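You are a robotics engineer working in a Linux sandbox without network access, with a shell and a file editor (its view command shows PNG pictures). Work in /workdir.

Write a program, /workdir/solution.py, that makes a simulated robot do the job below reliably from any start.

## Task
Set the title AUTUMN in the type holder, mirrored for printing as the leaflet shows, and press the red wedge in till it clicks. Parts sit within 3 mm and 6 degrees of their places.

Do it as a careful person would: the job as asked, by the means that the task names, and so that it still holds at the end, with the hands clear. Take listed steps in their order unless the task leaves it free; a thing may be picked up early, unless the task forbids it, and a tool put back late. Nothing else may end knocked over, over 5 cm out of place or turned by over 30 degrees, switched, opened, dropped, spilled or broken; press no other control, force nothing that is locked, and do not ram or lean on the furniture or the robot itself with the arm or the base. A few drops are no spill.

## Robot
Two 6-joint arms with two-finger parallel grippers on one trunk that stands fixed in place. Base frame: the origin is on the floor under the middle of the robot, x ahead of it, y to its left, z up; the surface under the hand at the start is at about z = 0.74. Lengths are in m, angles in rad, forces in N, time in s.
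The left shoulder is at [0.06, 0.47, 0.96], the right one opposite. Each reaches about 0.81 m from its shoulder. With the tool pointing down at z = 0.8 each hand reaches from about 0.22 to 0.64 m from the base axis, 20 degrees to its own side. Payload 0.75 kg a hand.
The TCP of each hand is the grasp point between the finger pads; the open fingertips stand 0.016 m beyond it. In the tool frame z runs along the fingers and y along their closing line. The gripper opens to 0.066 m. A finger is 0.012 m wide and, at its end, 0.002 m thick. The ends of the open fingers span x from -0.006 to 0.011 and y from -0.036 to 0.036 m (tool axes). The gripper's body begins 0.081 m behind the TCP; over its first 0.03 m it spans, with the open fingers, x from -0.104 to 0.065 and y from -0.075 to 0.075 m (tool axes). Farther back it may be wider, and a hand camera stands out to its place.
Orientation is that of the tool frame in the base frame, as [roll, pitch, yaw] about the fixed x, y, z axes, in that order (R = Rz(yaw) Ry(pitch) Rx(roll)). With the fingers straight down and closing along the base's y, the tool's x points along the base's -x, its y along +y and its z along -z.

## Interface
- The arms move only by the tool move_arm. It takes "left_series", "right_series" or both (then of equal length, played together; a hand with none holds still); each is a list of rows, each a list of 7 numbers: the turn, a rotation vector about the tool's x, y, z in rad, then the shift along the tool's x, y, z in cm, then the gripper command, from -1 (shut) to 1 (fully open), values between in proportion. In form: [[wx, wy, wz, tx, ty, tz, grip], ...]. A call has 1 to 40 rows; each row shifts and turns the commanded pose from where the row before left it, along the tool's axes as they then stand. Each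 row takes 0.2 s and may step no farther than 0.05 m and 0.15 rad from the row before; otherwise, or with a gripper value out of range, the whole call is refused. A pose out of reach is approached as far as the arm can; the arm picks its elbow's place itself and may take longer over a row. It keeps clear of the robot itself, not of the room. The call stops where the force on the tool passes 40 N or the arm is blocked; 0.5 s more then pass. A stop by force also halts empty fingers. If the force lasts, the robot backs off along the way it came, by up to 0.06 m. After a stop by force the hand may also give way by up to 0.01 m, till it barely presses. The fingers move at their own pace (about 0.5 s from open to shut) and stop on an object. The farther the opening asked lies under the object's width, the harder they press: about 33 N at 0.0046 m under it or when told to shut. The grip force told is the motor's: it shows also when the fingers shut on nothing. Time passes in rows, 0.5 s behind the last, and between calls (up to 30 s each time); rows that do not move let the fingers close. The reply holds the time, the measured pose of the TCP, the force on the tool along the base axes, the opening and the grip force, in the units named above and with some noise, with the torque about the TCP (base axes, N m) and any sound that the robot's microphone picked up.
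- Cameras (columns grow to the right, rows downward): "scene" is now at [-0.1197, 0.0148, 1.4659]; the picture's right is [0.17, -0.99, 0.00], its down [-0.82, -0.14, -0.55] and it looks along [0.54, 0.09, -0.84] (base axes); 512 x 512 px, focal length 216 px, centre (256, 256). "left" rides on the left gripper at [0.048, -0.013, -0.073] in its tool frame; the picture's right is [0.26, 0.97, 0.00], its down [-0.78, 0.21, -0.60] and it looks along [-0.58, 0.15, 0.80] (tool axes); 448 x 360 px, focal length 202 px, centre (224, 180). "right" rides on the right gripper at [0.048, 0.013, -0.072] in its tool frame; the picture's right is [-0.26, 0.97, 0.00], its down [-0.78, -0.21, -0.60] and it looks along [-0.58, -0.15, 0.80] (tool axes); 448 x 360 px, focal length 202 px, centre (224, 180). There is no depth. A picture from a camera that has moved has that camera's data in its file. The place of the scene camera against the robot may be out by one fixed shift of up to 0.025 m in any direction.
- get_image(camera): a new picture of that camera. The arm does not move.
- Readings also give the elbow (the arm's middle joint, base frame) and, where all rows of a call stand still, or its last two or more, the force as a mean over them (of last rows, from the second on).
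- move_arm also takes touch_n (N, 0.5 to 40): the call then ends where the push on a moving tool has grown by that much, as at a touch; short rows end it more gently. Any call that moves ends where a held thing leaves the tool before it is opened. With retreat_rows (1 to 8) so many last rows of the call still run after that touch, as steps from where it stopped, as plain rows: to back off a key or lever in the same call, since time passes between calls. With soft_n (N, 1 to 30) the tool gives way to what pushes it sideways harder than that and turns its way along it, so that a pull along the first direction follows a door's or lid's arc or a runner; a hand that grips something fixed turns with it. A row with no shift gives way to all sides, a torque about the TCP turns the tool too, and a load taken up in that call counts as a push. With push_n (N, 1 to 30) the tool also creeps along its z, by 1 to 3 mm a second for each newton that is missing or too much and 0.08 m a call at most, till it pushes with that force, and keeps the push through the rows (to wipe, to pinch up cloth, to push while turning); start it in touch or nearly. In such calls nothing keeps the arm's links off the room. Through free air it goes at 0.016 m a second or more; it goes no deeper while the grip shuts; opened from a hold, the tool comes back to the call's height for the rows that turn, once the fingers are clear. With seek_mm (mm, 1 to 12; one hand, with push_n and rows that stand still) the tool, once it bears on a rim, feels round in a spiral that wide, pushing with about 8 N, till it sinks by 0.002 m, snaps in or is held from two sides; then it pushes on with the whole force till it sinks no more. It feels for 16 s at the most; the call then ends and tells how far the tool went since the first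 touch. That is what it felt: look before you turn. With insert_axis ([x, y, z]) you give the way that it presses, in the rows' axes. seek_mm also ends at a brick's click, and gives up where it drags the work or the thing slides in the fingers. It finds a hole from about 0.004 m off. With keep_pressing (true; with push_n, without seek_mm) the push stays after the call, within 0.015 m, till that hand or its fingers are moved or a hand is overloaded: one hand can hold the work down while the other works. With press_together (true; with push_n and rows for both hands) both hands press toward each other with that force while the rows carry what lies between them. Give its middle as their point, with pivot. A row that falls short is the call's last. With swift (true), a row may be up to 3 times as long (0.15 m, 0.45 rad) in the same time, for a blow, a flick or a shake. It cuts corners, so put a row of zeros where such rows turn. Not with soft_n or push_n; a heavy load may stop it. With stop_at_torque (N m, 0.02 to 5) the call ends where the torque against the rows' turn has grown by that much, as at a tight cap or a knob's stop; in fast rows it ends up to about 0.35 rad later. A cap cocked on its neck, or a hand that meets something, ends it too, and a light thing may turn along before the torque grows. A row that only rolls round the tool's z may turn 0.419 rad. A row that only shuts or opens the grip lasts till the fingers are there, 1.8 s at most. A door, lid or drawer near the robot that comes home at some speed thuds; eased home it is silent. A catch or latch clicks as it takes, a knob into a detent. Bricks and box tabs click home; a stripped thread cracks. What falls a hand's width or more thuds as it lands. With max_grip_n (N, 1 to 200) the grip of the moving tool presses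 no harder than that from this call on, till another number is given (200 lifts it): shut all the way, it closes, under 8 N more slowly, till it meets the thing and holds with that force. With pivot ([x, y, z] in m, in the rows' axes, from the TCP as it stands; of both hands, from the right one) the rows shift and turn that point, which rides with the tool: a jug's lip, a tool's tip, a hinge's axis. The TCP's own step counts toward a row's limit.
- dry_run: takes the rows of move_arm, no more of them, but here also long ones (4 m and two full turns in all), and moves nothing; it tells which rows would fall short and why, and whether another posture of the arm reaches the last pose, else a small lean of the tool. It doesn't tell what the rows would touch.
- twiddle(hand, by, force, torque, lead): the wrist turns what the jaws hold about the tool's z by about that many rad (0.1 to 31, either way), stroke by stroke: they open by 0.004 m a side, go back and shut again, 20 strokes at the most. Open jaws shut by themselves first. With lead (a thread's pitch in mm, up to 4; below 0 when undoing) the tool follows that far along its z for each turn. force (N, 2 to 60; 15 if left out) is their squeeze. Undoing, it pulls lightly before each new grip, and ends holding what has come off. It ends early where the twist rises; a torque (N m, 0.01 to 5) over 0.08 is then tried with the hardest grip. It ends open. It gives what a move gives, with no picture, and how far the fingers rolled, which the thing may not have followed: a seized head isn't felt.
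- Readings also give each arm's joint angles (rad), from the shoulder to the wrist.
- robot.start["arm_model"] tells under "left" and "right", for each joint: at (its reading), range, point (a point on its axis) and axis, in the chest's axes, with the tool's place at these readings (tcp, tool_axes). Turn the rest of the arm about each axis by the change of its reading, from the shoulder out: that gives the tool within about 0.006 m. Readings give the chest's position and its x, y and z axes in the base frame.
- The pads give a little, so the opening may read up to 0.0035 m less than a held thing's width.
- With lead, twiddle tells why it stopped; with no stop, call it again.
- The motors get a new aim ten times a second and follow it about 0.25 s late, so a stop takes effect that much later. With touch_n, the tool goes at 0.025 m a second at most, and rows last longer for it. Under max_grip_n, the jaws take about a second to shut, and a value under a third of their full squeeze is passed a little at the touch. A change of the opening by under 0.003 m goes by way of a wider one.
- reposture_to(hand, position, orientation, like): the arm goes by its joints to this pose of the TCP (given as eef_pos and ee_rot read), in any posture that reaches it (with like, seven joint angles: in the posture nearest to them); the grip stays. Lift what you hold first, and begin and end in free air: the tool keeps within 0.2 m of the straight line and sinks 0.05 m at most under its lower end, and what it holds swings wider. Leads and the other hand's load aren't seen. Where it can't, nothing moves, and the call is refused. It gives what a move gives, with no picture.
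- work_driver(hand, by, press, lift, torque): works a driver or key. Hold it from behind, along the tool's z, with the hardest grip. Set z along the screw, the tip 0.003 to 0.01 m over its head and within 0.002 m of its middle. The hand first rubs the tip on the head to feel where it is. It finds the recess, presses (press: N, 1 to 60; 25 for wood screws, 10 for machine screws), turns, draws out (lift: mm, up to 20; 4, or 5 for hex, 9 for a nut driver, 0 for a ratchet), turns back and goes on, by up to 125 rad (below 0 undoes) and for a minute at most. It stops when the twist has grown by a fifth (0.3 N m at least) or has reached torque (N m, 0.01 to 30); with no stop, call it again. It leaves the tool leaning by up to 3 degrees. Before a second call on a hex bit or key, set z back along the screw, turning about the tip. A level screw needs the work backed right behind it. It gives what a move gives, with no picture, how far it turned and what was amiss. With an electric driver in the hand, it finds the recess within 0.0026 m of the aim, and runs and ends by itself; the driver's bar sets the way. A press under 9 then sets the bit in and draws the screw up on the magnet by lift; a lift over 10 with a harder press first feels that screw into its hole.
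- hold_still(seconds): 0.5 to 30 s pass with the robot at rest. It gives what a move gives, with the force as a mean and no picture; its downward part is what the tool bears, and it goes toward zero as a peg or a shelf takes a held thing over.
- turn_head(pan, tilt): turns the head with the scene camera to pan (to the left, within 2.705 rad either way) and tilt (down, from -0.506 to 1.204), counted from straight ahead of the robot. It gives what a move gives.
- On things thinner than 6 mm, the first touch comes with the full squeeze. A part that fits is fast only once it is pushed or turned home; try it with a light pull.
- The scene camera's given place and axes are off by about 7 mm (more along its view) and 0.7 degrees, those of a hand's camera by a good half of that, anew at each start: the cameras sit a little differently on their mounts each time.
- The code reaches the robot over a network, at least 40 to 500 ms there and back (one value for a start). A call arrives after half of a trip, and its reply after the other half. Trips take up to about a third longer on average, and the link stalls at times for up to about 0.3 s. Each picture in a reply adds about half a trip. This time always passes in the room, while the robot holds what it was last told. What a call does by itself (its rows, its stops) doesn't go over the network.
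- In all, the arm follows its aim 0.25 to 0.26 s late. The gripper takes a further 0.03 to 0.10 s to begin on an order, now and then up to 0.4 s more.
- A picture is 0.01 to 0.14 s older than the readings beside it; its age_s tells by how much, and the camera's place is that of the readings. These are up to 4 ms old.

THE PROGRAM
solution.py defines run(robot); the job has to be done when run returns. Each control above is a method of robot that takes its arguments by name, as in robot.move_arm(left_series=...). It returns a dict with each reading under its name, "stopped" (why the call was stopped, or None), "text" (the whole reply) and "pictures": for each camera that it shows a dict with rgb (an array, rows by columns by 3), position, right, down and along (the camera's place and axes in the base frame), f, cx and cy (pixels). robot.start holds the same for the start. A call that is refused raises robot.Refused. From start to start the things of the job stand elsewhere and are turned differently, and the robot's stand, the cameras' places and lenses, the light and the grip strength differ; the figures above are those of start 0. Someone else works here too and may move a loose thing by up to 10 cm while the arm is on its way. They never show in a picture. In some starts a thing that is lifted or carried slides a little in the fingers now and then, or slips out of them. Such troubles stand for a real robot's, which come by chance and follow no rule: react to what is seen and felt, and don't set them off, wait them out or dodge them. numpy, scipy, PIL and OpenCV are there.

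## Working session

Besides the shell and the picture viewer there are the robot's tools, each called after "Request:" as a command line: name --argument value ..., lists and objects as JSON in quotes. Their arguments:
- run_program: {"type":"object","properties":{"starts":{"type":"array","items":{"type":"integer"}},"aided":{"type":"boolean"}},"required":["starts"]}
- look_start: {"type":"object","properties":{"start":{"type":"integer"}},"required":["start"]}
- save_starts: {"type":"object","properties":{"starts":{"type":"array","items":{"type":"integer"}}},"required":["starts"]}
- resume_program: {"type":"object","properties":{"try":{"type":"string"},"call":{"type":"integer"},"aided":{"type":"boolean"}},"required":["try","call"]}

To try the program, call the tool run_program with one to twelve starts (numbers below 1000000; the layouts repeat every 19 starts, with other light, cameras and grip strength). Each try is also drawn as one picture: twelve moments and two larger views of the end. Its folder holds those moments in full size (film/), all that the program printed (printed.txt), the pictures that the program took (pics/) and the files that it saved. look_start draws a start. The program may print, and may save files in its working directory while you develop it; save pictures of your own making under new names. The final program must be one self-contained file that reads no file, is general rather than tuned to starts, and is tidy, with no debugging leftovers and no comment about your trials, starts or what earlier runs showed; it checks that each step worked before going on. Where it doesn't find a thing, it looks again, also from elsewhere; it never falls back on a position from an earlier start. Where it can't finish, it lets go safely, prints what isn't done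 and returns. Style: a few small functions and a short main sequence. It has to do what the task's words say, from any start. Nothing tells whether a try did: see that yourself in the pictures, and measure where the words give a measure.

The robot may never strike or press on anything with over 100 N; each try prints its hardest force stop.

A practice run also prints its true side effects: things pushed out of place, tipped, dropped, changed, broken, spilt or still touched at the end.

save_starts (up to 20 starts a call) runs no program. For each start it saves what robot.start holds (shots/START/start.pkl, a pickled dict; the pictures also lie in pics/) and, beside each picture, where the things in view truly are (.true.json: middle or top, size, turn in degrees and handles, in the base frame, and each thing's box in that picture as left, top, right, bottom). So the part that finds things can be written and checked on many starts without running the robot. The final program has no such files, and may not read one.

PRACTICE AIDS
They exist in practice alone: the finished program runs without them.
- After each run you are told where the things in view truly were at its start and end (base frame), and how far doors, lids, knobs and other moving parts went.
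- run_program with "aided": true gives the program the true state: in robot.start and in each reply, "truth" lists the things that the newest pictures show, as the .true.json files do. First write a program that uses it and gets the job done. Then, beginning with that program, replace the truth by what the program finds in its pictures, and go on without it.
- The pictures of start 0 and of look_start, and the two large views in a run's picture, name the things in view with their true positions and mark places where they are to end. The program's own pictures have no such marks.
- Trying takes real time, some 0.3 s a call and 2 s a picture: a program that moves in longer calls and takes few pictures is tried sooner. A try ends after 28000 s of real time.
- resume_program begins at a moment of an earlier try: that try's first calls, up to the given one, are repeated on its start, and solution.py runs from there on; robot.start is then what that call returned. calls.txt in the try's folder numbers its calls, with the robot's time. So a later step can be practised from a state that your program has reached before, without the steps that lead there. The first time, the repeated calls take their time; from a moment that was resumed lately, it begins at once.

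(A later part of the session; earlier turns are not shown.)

Request:
run_program --starts '[3,9,1022,4025,18998,57037,147768,380001,767678]' --aided true

```text
start 3: the program ran to its end; ended at 627 s after 317 calls; force stops 0; side effects: none; picture: runs/019_start3/film.png
truly, at the start (base frame, m): type holder middle [0.481, -0.049, 0.753], turned -86.0 degrees; letter-a type block middle [0.381, -0.097, 0.752], turned -151.0 degrees; letter-u type block middle [0.5, -0.186, 0.752], turned 62.0 degrees; letter-t type block middle [0.387, -0.197, 0.752], turned 38.0 degrees; letter-u type block middle [0.372, 0.047, 0.752], turned 77.0 degrees; letter-m type block middle [0.302, -0.183, 0.752], turned 33.0 degrees; letter-n type block middle [0.341, 0.11, 0.752], turned -32.0 degrees; locking wedge middle [0.41, 0.169, 0.75], turned 99.0 degrees; letter-v type block middle [0.381, -0.005, 0.752], turned -95.0 degrees; letter-w type block middle [0.326, -0.067, 0.752], turned -86.0 degrees; stove pillar middle [0.346, -0.381, 0.773], turned -90.0 degrees; stove pillar middle [0.346, -0.427, 0.773], turned -90.0 degrees; type leaflet middle [0.644, -0.055, 0.873], turned -88.0 degrees; tealight middle [0.486, -0.425, 0.747], turned -90.0 degrees; stove pillar middle [0.346, -0.473, 0.773], turned -90.0 degrees; pillar rack middle [0.346, -0.45, 0.746], turned -90.0 degrees
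truly, at the end (base frame, m): type holder middle [0.481, -0.049, 0.753], turned -86.0 degrees; letter-a type block middle [0.486, -0.119, 0.766], turned -86.0 degrees; letter-u type block middle [0.484, -0.095, 0.766], turned -86.0 degrees; letter-t type block middle [0.483, -0.073, 0.766], turned -86.0 degrees; letter-u type block middle [0.481, -0.051, 0.766], turned -86.0 degrees; letter-m type block middle [0.479, -0.024, 0.766], turned -86.0 degrees; letter-n type block middle [0.477, 0.005, 0.766], turned -86.0 degrees; locking wedge middle [0.476, 0.027, 0.764], turned -86.0 degrees; stove pillar middle [0.346, -0.381, 0.773], turned -90.0 degrees; stove pillar middle [0.346, -0.427, 0.773], turned -90.0 degrees; stove pillar middle [0.346, -0.473, 0.773], turned -90.0 degrees; pillar rack middle [0.346, -0.45, 0.746], turned -90.0 degrees; seal handle middle [0.346, -0.519, 0.777], turned -90.0 degrees; tealight middle [0.486, -0.425, 0.747], turned -90.0 degrees; square seal head middle [0.361, -0.6, 0.75], turned -78.0 degrees; door lever middle [0.606, 0.411, 1.021], turned to -0.0 degrees (shut 0.0, open 40.0)
truly, parts that move: door lever turns from 0 (shut) to 40 (open) degrees: -0 at the start, -0 to -0 on the way, -0 at the end
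!! find_in_hand look 8 A False [0.0 0.0 0.0 0.0 0.0 0.0]
!! find_in_hand look 33 U False [-0.0 0.0 0.0 0.0 0.0 0.0]
!! find_in_hand look 43 M False [0.0 0.0 0.0 0.0 0.0 0.0]
!! call 309 ['heard: snap']
latched True row AUTUMNw done: calls 317 looks 73 real 469s

start 9: the program ran to its end; ended at 704 s after 375 calls; force stops 0; side effects: none; picture: runs/019_start9/film.png
truly, at the start (base frame, m): type holder middle [0.476, 0.064, 0.753], turned -75.0 degrees; letter-a type block middle [0.381, 0.027, 0.752], turned -50.0 degrees; letter-u type block middle [0.306, -0.113, 0.752], turned -17.0 degrees; letter-t type block middle [0.411, -0.125, 0.752], turned -36.0 degrees; letter-u type block middle [0.441, 0.201, 0.752], turned 75.0 degrees; letter-m type block middle [0.461, -0.088, 0.752], turned -3.0 degrees; letter-n type block middle [0.379, 0.238, 0.752], turned -166.0 degrees; locking wedge middle [0.451, 0.263, 0.75], turned 173.0 degrees; letter-w type block middle [0.326, 0.033, 0.752], turned -86.0 degrees; letter-v type block middle [0.381, 0.095, 0.752], turned -95.0 degrees; stove pillar middle [0.346, -0.281, 0.773], turned -90.0 degrees; door lever middle [0.606, 0.512, 1.021], turned to -0.0 degrees (shut 0.0, open 40.0); stove pillar middle [0.346, -0.327, 0.773], turned -90.0 degrees; type leaflet middle [0.645, 0.055, 0.873], turned -90.0 degrees; pillar rack middle [0.346, -0.35, 0.746], turned -90.0 degrees; stove pillar middle [0.346, -0.373, 0.773], turned -90.0 degrees
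truly, at the end (base frame, m): type holder middle [0.476, 0.064, 0.753], turned -75.0 degrees; letter-a type block middle [0.494, -0.005, 0.766], turned -75.0 degrees; letter-u type block middle [0.477, 0.061, 0.766], turned -75.0 degrees; letter-t type block middle [0.482, 0.04, 0.766], turned -75.0 degrees; letter-u type block middle [0.488, 0.019, 0.766], turned -75.0 degrees; letter-m type block middle [0.47, 0.087, 0.766], turned -75.0 degrees; letter-n type block middle [0.463, 0.115, 0.766], turned -75.0 degrees; locking wedge middle [0.457, 0.137, 0.764], turned 105.0 degrees; seal handle middle [0.346, -0.419, 0.777], turned -90.0 degrees; stove pillar middle [0.346, -0.373, 0.773], turned -90.0 degrees; stove pillar middle [0.346, -0.327, 0.773], turned -90.0 degrees; stove pillar middle [0.346, -0.281, 0.773], turned -90.0 degrees; pillar rack middle [0.346, -0.35, 0.746], turned -90.0 degrees; square seal head middle [0.361, -0.5, 0.75], turned -78.0 degrees; tealight middle [0.486, -0.325, 0.747], turned -90.0 degrees; sealing set board middle [0.466, -0.475, 0.747], turned -90.0 degrees
truly, parts that move: door lever turns from 0 (shut) to 40 (open) degrees: -0 at the start, -0 to -0 on the way, -0 at the end
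!! find_in_hand look 45 M False [0.0 0.0 0.0 0.0 0.0 0.0]
!! call 339 ['heard: snap']
latched True row AUTUMNw done: calls 375 looks 81 real 521s

start 1022: the program ran to its end; ended at 580 s after 339 calls; force stops 0; side effects: none; picture: runs/019_start1022/film.png
truly, at the start (base frame, m): type holder middle [0.54, -0.119, 0.753], turned -89.0 degrees; letter-a type block middle [0.364, 0.052, 0.752], turned -61.0 degrees; letter-u type block middle [0.487, -0.318, 0.752], turned -120.0 degrees; letter-t type block middle [0.427, -0.28, 0.752], turned 60.0 degrees; letter-u type block middle [0.491, 0.03, 0.752], turned 99.0 degrees; letter-m type block middle [0.363, -0.334, 0.752], turned -143.0 degrees; letter-n type block middle [0.463, -0.108, 0.752], turned 0.0 degrees; locking wedge middle [0.553, 0.026, 0.75], turned -15.0 degrees; letter-v type block middle [0.431, -0.055, 0.752], turned -95.0 degrees; letter-w type block middle [0.376, -0.117, 0.752], turned -86.0 degrees; stove pillar middle [0.396, -0.431, 0.773], turned -90.0 degrees; stove pillar middle [0.396, -0.477, 0.773], turned -90.0 degrees; stove pillar middle [0.396, -0.523, 0.773], turned -90.0 degrees; pillar rack middle [0.396, -0.5, 0.746], turned -90.0 degrees; type leaflet middle [0.693, -0.107, 0.873], turned -91.0 degrees; tealight middle [0.536, -0.475, 0.747], turned -90.0 degrees
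truly, at the end (base frame, m): type holder middle [0.539, -0.119, 0.753], turned -89.0 degrees; letter-a type block middle [0.54, -0.189, 0.766], turned -89.0 degrees; letter-u type block middle [0.54, -0.165, 0.766], turned -89.0 degrees; letter-t type block middle [0.539, -0.143, 0.766], turned -89.0 degrees; letter-u type block middle [0.539, -0.121, 0.766], turned -89.0 degrees; letter-m type block middle [0.539, -0.094, 0.766], turned -89.0 degrees; letter-n type block middle [0.538, -0.065, 0.766], turned -89.0 degrees; locking wedge middle [0.538, -0.043, 0.764], turned 91.0 degrees; stove pillar middle [0.396, -0.431, 0.773], turned -90.0 degrees; stove pillar middle [0.396, -0.477, 0.773], turned -90.0 degrees; pillar rack middle [0.396, -0.5, 0.746], turned -90.0 degrees; seal handle middle [0.396, -0.569, 0.777], turned -90.0 degrees; letter-w type block middle [0.376, -0.117, 0.752], turned -86.0 degrees; tealight middle [0.536, -0.475, 0.747], turned -90.0 degrees; door lever middle [0.656, 0.361, 1.021], turned to -0.0 degrees (shut 0.0, open 40.0); letter-v type block middle [0.431, -0.055, 0.752], turned -95.0 degrees
truly, parts that move: door lever turns from 0 (shut) to 40 (open) degrees: -0 at the start, -0 to -0 on the way, -0 at the end
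!! call 329 ['heard: snap']
latched True row AUTUMNw done: calls 339 looks 77 real 448s

start 4025: the program ran to its end; ended at 2919 s after 1164 calls; force stops 0; side effects: type n on the floor; picture: runs/019_start4025/film.png
truly, at the start (base frame, m): type holder middle [0.507, 0.046, 0.753], turned -82.0 degrees; letter-a type block middle [0.51, -0.112, 0.752], turned -8.0 degrees; letter-u type block middle [0.546, -0.202, 0.752], turned -31.0 degrees; letter-t type block middle [0.399, 0.177, 0.752], turned 147.0 degrees; letter-u type block middle [0.411, -0.082, 0.752], turned -78.0 degrees; letter-m type block middle [0.436, -0.218, 0.752], turned 48.0 degrees; letter-n type block middle [0.53, 0.197, 0.752], turned -7.0 degrees; locking wedge middle [0.352, 0.058, 0.75], turned 64.0 degrees; letter-v type block middle [0.431, 0.045, 0.752], turned -95.0 degrees; letter-w type block middle [0.376, -0.017, 0.752], turned -86.0 degrees; stove pillar middle [0.396, -0.331, 0.773], turned -90.0 degrees; stove pillar middle [0.396, -0.377, 0.773], turned -90.0 degrees; type leaflet middle [0.692, -0.009, 0.873], turned -88.0 degrees; stove pillar middle [0.396, -0.423, 0.773], turned -90.0 degrees; pillar rack middle [0.396, -0.4, 0.746], turned -90.0 degrees
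truly, at the end (base frame, m): type holder middle [0.507, 0.046, 0.753], turned -82.0 degrees; letter-a type block middle [0.517, -0.024, 0.766], turned -82.0 degrees; letter-u type block middle [0.508, 0.044, 0.766], turned -82.0 degrees; letter-t type block middle [0.511, 0.022, 0.766], turned -82.0 degrees; letter-u type block middle [0.514, 0.0, 0.766], turned -82.0 degrees; letter-m type block middle [0.504, 0.072, 0.766], turned -81.0 degrees; locking wedge middle [0.352, 0.058, 0.75], turned 64.0 degrees; stove pillar middle [0.396, -0.377, 0.773], turned -90.0 degrees; stove pillar middle [0.396, -0.331, 0.773], turned -90.0 degrees; stove pillar middle [0.396, -0.423, 0.773], turned -90.0 degrees; seal handle middle [0.396, -0.469, 0.777], turned -90.0 degrees; pillar rack middle [0.396, -0.4, 0.746], turned -90.0 degrees; tealight middle [0.536, -0.375, 0.747], turned -90.0 degrees; sealing set board middle [0.516, -0.525, 0.747], turned -90.0 degrees; melting spoon middle [0.376, -0.664, 0.748], turned -90.0 degrees; door lever middle [0.656, 0.462, 1.021], turned to -0.0 degrees (shut 0.0, open 40.0)
truly, parts that move: door lever turns from 0 (shut) to 40 (open) degrees: -0 at the start, -0 to -0 on the way, -0 at the end
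!! find_in_hand look 32 U False [0.0 0.0 0.0 0.0 0.0 0.0]
Setback: there is no free spot for the N.
!! call 317 ['heard: thud', 'stopped in row 18 (left hand): the held thing left the tool; the commanded pose is now the measured one']
Setback: the left arm was stopped: stopped in row 18 (left hand): the held thing left the tool; the commanded pose is now the measured one.
!! call 318 ['heard: thud']
Setback: no N is to be seen.
Setback: no N is to be seen.
Setback: no N is to be seen.
Setback: no N is to be seen.
Setback: no N is to be seen.
Setback: no N is to be seen.
Setback: no N is to be seen.
Setback: no N is to be seen.
Setback: no N is to be seen.
Setback: no N is to be seen.
Setback: no N is to be seen.
latched False row AUTUM done: calls 1164 looks 438 real 2503s

start 18998: the program ran to its end; ended at 830 s after 362 calls; force stops 0; side effects: none; picture: runs/019_start18998/film.png
truly, at the start (base frame, m): type holder middle [0.539, -0.045, 0.753], turned -94.0 degrees; letter-a type block middle [0.452, 0.051, 0.752], turned -21.0 degrees; letter-u type block middle [0.447, -0.057, 0.752], turned -85.0 degrees; letter-t type block middle [0.553, -0.239, 0.752], turned 165.0 degrees; letter-u type block middle [0.513, 0.151, 0.752], turned -163.0 degrees; letter-m type block middle [0.377, -0.125, 0.752], turned -133.0 degrees; letter-n type block middle [0.36, 0.065, 0.752], turned 128.0 degrees; locking wedge middle [0.489, -0.18, 0.75], turned -127.0 degrees; letter-v type block middle [0.431, -0.005, 0.752], turned -95.0 degrees; letter-w type block middle [0.376, -0.067, 0.752], turned -86.0 degrees; stove pillar middle [0.396, -0.381, 0.773], turned -90.0 degrees
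truly, at the end (base frame, m): type holder middle [0.539, -0.045, 0.753], turned -94.0 degrees; letter-a type block middle [0.534, -0.116, 0.766], turned -94.0 degrees; letter-u type block middle [0.536, -0.092, 0.766], turned -94.0 degrees; letter-t type block middle [0.537, -0.07, 0.766], turned -94.0 degrees; letter-u type block middle [0.539, -0.048, 0.766], turned -94.0 degrees; letter-m type block middle [0.54, -0.021, 0.766], turned -94.0 degrees; letter-n type block middle [0.542, 0.008, 0.766], turned -94.0 degrees; locking wedge middle [0.544, 0.03, 0.764], turned 86.0 degrees; stove pillar middle [0.396, -0.381, 0.773], turned -90.0 degrees; stove pillar middle [0.396, -0.427, 0.773], turned -90.0 degrees; stove pillar middle [0.396, -0.473, 0.773], turned -90.0 degrees; pillar rack middle [0.396, -0.45, 0.746], turned -90.0 degrees; seal handle middle [0.396, -0.519, 0.777], turned -90.0 degrees; tealight middle [0.536, -0.425, 0.747], turned -90.0 degrees; square seal head middle [0.411, -0.6, 0.75], turned -78.0 degrees; letter-w type block middle [0.376, -0.067, 0.752], turned -86.0 degrees
truly, parts that move: door lever turns from 0 (shut) to 40 (open) degrees: -0 at the start, -0 to -0 on the way, -0 at the end
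!! find_in_hand look 56 N False [-0.0 -0.0 0.0 0.0 0.0 0.0]
!! call 352 ['heard: snap']
latched True row AUTUMNw done: calls 362 looks 79 real 588s

start 57037: the program ran to its end; ended at 1226 s after 601 calls; force stops 0; side effects: none; picture: runs/019_start57037/film.png
truly, at the start (base frame, m): type holder middle [0.491, -0.002, 0.753], turned -89.0 degrees; letter-a type block middle [0.404, 0.05, 0.752], turned 38.0 degrees; letter-u type block middle [0.381, -0.09, 0.752], turned -141.0 degrees; letter-t type block middle [0.453, -0.237, 0.752], turned 122.0 degrees; letter-u type block middle [0.298, -0.205, 0.752], turned 173.0 degrees; letter-m type block middle [0.381, -0.281, 0.752], turned -113.0 degrees; letter-n type block middle [0.33, 0.12, 0.752], turned -85.0 degrees; locking wedge middle [0.313, 0.054, 0.75], turned -152.0 degrees; stove pillar middle [0.346, -0.381, 0.773], turned -90.0 degrees; stove pillar middle [0.346, -0.427, 0.773], turned -90.0 degrees; letter-v type block middle [0.381, -0.005, 0.752], turned -95.0 degrees; tealight middle [0.486, -0.425, 0.747], turned -90.0 degrees; stove pillar middle [0.346, -0.473, 0.773], turned -90.0 degrees; letter-w type block middle [0.326, -0.067, 0.752], turned -86.0 degrees; pillar rack middle [0.346, -0.45, 0.746], turned -90.0 degrees; type leaflet middle [0.644, -0.038, 0.873], turned -92.0 degrees
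truly, at the end (base frame, m): type holder middle [0.491, -0.002, 0.753], turned -89.0 degrees; letter-a type block middle [0.492, -0.073, 0.766], turned -89.0 degrees; letter-u type block middle [0.492, -0.005, 0.766], turned -89.0 degrees; letter-t type block middle [0.492, -0.027, 0.766], turned -89.0 degrees; letter-u type block middle [0.492, -0.049, 0.766], turned -89.0 degrees; letter-m type block middle [0.491, 0.022, 0.766], turned -89.0 degrees; letter-n type block middle [0.491, 0.051, 0.766], turned -89.0 degrees; locking wedge middle [0.49, 0.073, 0.764], turned -88.0 degrees; stove pillar middle [0.346, -0.381, 0.773], turned -90.0 degrees; stove pillar middle [0.346, -0.427, 0.773], turned -90.0 degrees; stove pillar middle [0.346, -0.473, 0.773], turned -90.0 degrees; pillar rack middle [0.346, -0.45, 0.746], turned -90.0 degrees; seal handle middle [0.346, -0.519, 0.777], turned -90.0 degrees; tealight middle [0.486, -0.425, 0.747], turned -90.0 degrees; square seal head middle [0.361, -0.6, 0.75], turned -78.0 degrees; door lever middle [0.606, 0.411, 1.021], turned to -0.0 degrees (shut 0.0, open 40.0)
truly, parts that move: door lever turns from 0 (shut) to 40 (open) degrees: -0 at the start, -0 to -0 on the way, -0 at the end
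!! call 593 ['heard: snap']
latched True row AUTUMNw done: calls 601 looks 126 real 846s

start 147768: the program ran to its end; ended at 763 s after 369 calls; force stops 0; side effects: none; picture: runs/019_start147768/film.png
truly, at the start (base frame, m): type holder middle [0.523, 0.05, 0.753], turned -91.0 degrees; letter-a type block middle [0.428, 0.189, 0.752], turned -151.0 degrees; letter-u type block middle [0.489, -0.243, 0.752], turned -170.0 degrees; letter-t type block middle [0.493, -0.092, 0.752], turned 85.0 degrees; letter-u type block middle [0.378, 0.127, 0.752], turned 122.0 degrees; letter-m type block middle [0.461, -0.145, 0.752], turned 72.0 degrees; letter-n type block middle [0.359, 0.05, 0.752], turned 85.0 degrees; locking wedge middle [0.547, -0.09, 0.75], turned -103.0 degrees; stove pillar middle [0.396, -0.331, 0.773], turned -90.0 degrees; letter-w type block middle [0.376, -0.017, 0.752], turned -86.0 degrees; stove pillar middle [0.396, -0.377, 0.773], turned -90.0 degrees; letter-v type block middle [0.431, 0.045, 0.752], turned -95.0 degrees; stove pillar middle [0.396, -0.423, 0.773], turned -90.0 degrees; pillar rack middle [0.396, -0.4, 0.746], turned -90.0 degrees; tealight middle [0.536, -0.375, 0.747], turned -90.0 degrees; seal handle middle [0.396, -0.469, 0.777], turned -90.0 degrees
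truly, at the end (base frame, m): type holder middle [0.522, 0.05, 0.753], turned -91.0 degrees; letter-a type block middle [0.522, -0.02, 0.766], turned -91.0 degrees; letter-u type block middle [0.522, 0.048, 0.766], turned -91.0 degrees; letter-t type block middle [0.522, 0.026, 0.766], turned -91.0 degrees; letter-u type block middle [0.522, 0.004, 0.766], turned -91.0 degrees; letter-m type block middle [0.522, 0.075, 0.766], turned -91.0 degrees; letter-n type block middle [0.523, 0.104, 0.766], turned -91.0 degrees; locking wedge middle [0.523, 0.126, 0.764], turned 89.0 degrees; stove pillar middle [0.396, -0.331, 0.773], turned -90.0 degrees; stove pillar middle [0.396, -0.377, 0.773], turned -90.0 degrees; stove pillar middle [0.396, -0.423, 0.773], turned -90.0 degrees; seal handle middle [0.396, -0.469, 0.777], turned -90.0 degrees; pillar rack middle [0.396, -0.4, 0.746], turned -90.0 degrees; tealight middle [0.536, -0.375, 0.747], turned -90.0 degrees; sealing set board middle [0.516, -0.525, 0.747], turned -90.0 degrees; melting spoon middle [0.376, -0.664, 0.748], turned -90.0 degrees
!! find_in_hand look 46 M False [0.0 -0.0 0.0 0.0 0.0 0.0]
!! call 342 ['heard: snap']
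!! call 345 ['heard: pop']
!! call 361 ['heard: snap']
latched True row AUTUMNw done: calls 369 looks 79 real 533s

start 380001: the program ran to its end; ended at 455 s after 257 calls; force stops 0; side effects: none; picture: runs/019_start380001/film.png
truly, at the start (base frame, m): type holder middle [0.408, -0.037, 0.753], turned 89.0 degrees; letter-a type block middle [0.303, 0.131, 0.752], turned 41.0 degrees; letter-u type block middle [0.435, -0.222, 0.752], turned -142.0 degrees; letter-t type block middle [0.381, -0.194, 0.752], turned -102.0 degrees; letter-u type block middle [0.384, -0.268, 0.752], turned 23.0 degrees; letter-m type block middle [0.285, -0.203, 0.752], turned -161.0 degrees; letter-n type block middle [0.427, 0.131, 0.752], turned -122.0 degrees; locking wedge middle [0.333, 0.061, 0.75], turned -98.0 degrees; letter-v type block middle [0.331, -0.005, 0.752], turned -95.0 degrees; letter-w type block middle [0.276, -0.067, 0.752], turned -86.0 degrees; stove pillar middle [0.296, -0.381, 0.773], turned -90.0 degrees; type leaflet middle [0.597, -0.126, 0.873], turned -89.0 degrees; stove pillar middle [0.296, -0.427, 0.773], turned -90.0 degrees; tealight middle [0.436, -0.425, 0.747], turned -90.0 degrees; stove pillar middle [0.296, -0.473, 0.773], turned -90.0 degrees; pillar rack middle [0.296, -0.45, 0.746], turned -90.0 degrees
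truly, at the end (base frame, m): type holder middle [0.408, -0.037, 0.753], turned 89.0 degrees; letter-a type block middle [0.409, 0.033, 0.766], turned 89.0 degrees; letter-u type block middle [0.409, 0.009, 0.766], turned 89.0 degrees; letter-t type block middle [0.409, -0.013, 0.766], turned 89.0 degrees; letter-u type block middle [0.409, -0.035, 0.766], turned 89.0 degrees; letter-m type block middle [0.408, -0.062, 0.766], turned 89.0 degrees; letter-n type block middle [0.408, -0.091, 0.766], turned 90.0 degrees; locking wedge middle [0.407, -0.113, 0.764], turned -91.0 degrees; stove pillar middle [0.296, -0.381, 0.773], turned -90.0 degrees; stove pillar middle [0.296, -0.427, 0.773], turned -90.0 degrees; stove pillar middle [0.296, -0.473, 0.773], turned -90.0 degrees; pillar rack middle [0.296, -0.45, 0.746], turned -90.0 degrees; seal handle middle [0.296, -0.519, 0.777], turned -90.0 degrees; tealight middle [0.436, -0.425, 0.747], turned -90.0 degrees; door lever middle [0.556, 0.411, 1.021], turned to -0.0 degrees (shut 0.0, open 40.0); square seal head middle [0.311, -0.6, 0.75], turned -78.0 degrees
truly, parts that move: door turns from 0 (shut) to 100 (open) degrees: 0 at the start, 0 to 0 on the way, 0 at the end; door lever turns from 0 (shut) to 40 (open) degrees: -0 at the start, -0 to -0 on the way, -0 at the end
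!! call 249 ['heard: snap']
latched True row AUTUMNw done: calls 257 looks 61 real 361s

start 767678: the program ran to its end; ended at 763 s after 341 calls; force stops 0; side effects: none; picture: runs/019_start767678/film.png
truly, at the start (base frame, m): type holder middle [0.534, -0.026, 0.753], turned -95.0 degrees; letter-a type block middle [0.504, 0.121, 0.752], turned -136.0 degrees; letter-u type block middle [0.342, -0.11, 0.752], turned -156.0 degrees; letter-t type block middle [0.502, -0.275, 0.752], turned -94.0 degrees; letter-u type block middle [0.416, 0.146, 0.752], turned -80.0 degrees; letter-m type block middle [0.416, -0.191, 0.752], turned 70.0 degrees; letter-n type block middle [0.41, -0.115, 0.752], turned -139.0 degrees; locking wedge middle [0.48, 0.177, 0.75], turned 81.0 degrees; letter-w type block middle [0.376, -0.017, 0.752], turned -86.0 degrees; letter-v type block middle [0.431, 0.045, 0.752], turned -95.0 degrees; stove pillar middle [0.396, -0.331, 0.773], turned -90.0 degrees; stove pillar middle [0.396, -0.377, 0.773], turned -90.0 degrees; stove pillar middle [0.396, -0.423, 0.773], turned -90.0 degrees
truly, at the end (base frame, m): type holder middle [0.533, -0.026, 0.753], turned -95.0 degrees; letter-a type block middle [0.526, -0.097, 0.766], turned -95.0 degrees; letter-u type block middle [0.529, -0.073, 0.766], turned -95.0 degrees; letter-t type block middle [0.531, -0.051, 0.766], turned -95.0 degrees; letter-u type block middle [0.533, -0.029, 0.766], turned -95.0 degrees; letter-m type block middle [0.536, -0.002, 0.766], turned -95.0 degrees; letter-n type block middle [0.538, 0.028, 0.766], turned -95.0 degrees; locking wedge middle [0.54, 0.049, 0.764], turned 84.0 degrees; stove pillar middle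 [0.396, -0.377, 0.773], turned -90.0 degrees; stove pillar middle [0.396, -0.331, 0.773], turned -90.0 degrees; stove pillar middle [0.396, -0.423, 0.773], turned -90.0 degrees; seal handle middle [0.396, -0.469, 0.777], turned -90.0 degrees; pillar rack middle [0.396, -0.4, 0.746], turned -90.0 degrees; tealight middle [0.536, -0.375, 0.747], turned -90.0 degrees; sealing set board middle [0.516, -0.525, 0.747], turned -90.0 degrees; melting spoon middle [0.376, -0.664, 0.748], turned -90.0 degrees
!! call 329 ['heard: snap']
latched True row AUTUMNw done: calls 341 looks 73 real 528s
```

```bash
cd /workdir; grep -n "look\|^>" runs/019_start4025/trace.txt | grep -B14 -A3 "recover" | head -24 | cut -c1-120; grep -n "Setback" runs/019_start4025/trace.txt | head -2
```

```text
371:  look 56 call 280 r 0.3s T-1.00/9 W+0.99/81 U+0.98/56 V+1.00/27 A+0.73/58 holder+0.89/53 jump [0.5 1.5 1.3 -0.2 -0.
372:> poke call 280  [-53.92  31.  ] [-44.55  31.  ]
375:  look 57 call 284 l 0.3s T+1.00/31 W+1.00/43 U+0.85/48 M+0.88/72 V+0.97/55 N-1.00/11 A+0.85/42 U+1.00/34 wedge+1.00
398:> check_row call 300 
399:> look_at call 300    
401:  look 58 call 302 l 0.4s T+0.97/60 W+0.91/93 U+1.00/56 M+0.98/71 V+0.98/62 A+0.87/57 U+1.00/57 wedge+1.00/35 holder
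403:> plan call 302   
404:> pick call 302  N left lean 0 open 46
406:  look 59 call 304 l 0.7s M-0.86/19 N+0.93/86 holder+0.81/37 jump [0.1 -0.9 0.8 -0.0 -0.1 0.1]
414:  look 60 call 310 l 0.4s N+0.88/86 holder-1.00/14 jump [0.2 -0.0 0.2 -0.0 -0.1 0.0]
417:> set_part call 312  N 
418:> carry call 312  N [0.497 0.113 0.793]
420:  look 61 call 315 l 0.5s M+1.00/75 V+0.96/62 N+0.94/86 wedge-1.00/3 holder+0.91/32 jump [-0.2 -0.3 0.2 -0.0 -0.0 0.
421:> put_down call 315  N 
424:> recover call 315 
426:> survey call 316  
430:> recover call 317 
433:> survey call 318  
441:  look 62 call 320 l 0.6s T+1.00/33 U+0.78/49 M+0.84/85 A+0.80/49 U+0.90/40 W+0.95/93 V+0.88/62 wedge+1.00/25 holder
442:  look 63 call 322 l 0.7s T+1.00/34 U+0.95/39 M+0.90/27 A+0.85/52 U+0.84/56 W+0.94/68 V+0.91/62 wedge+1.00/27 holder
--
503:  look 87 call 376 r 0.8s T+1.00/34 U+0.83/45 M-0.74/4 A+0.76/66 U+0.81/45 W+0.95/70 V+0.91/62 wedge-1.00/14 holder+
504:> look_at call 376    
506:  look 88 call 378 r 0.9s W+0.98/85 V+0.97/49 wedge-0.94/20 jump [0.6 1.6 2.4 0.2 0.2 -0.0]
423:Setback: there is no free spot for the N.
429:Setback: the left arm was stopped: stopped in row 18 (left hand): the held thing left the tool; the commanded pose is now the measured one.
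```

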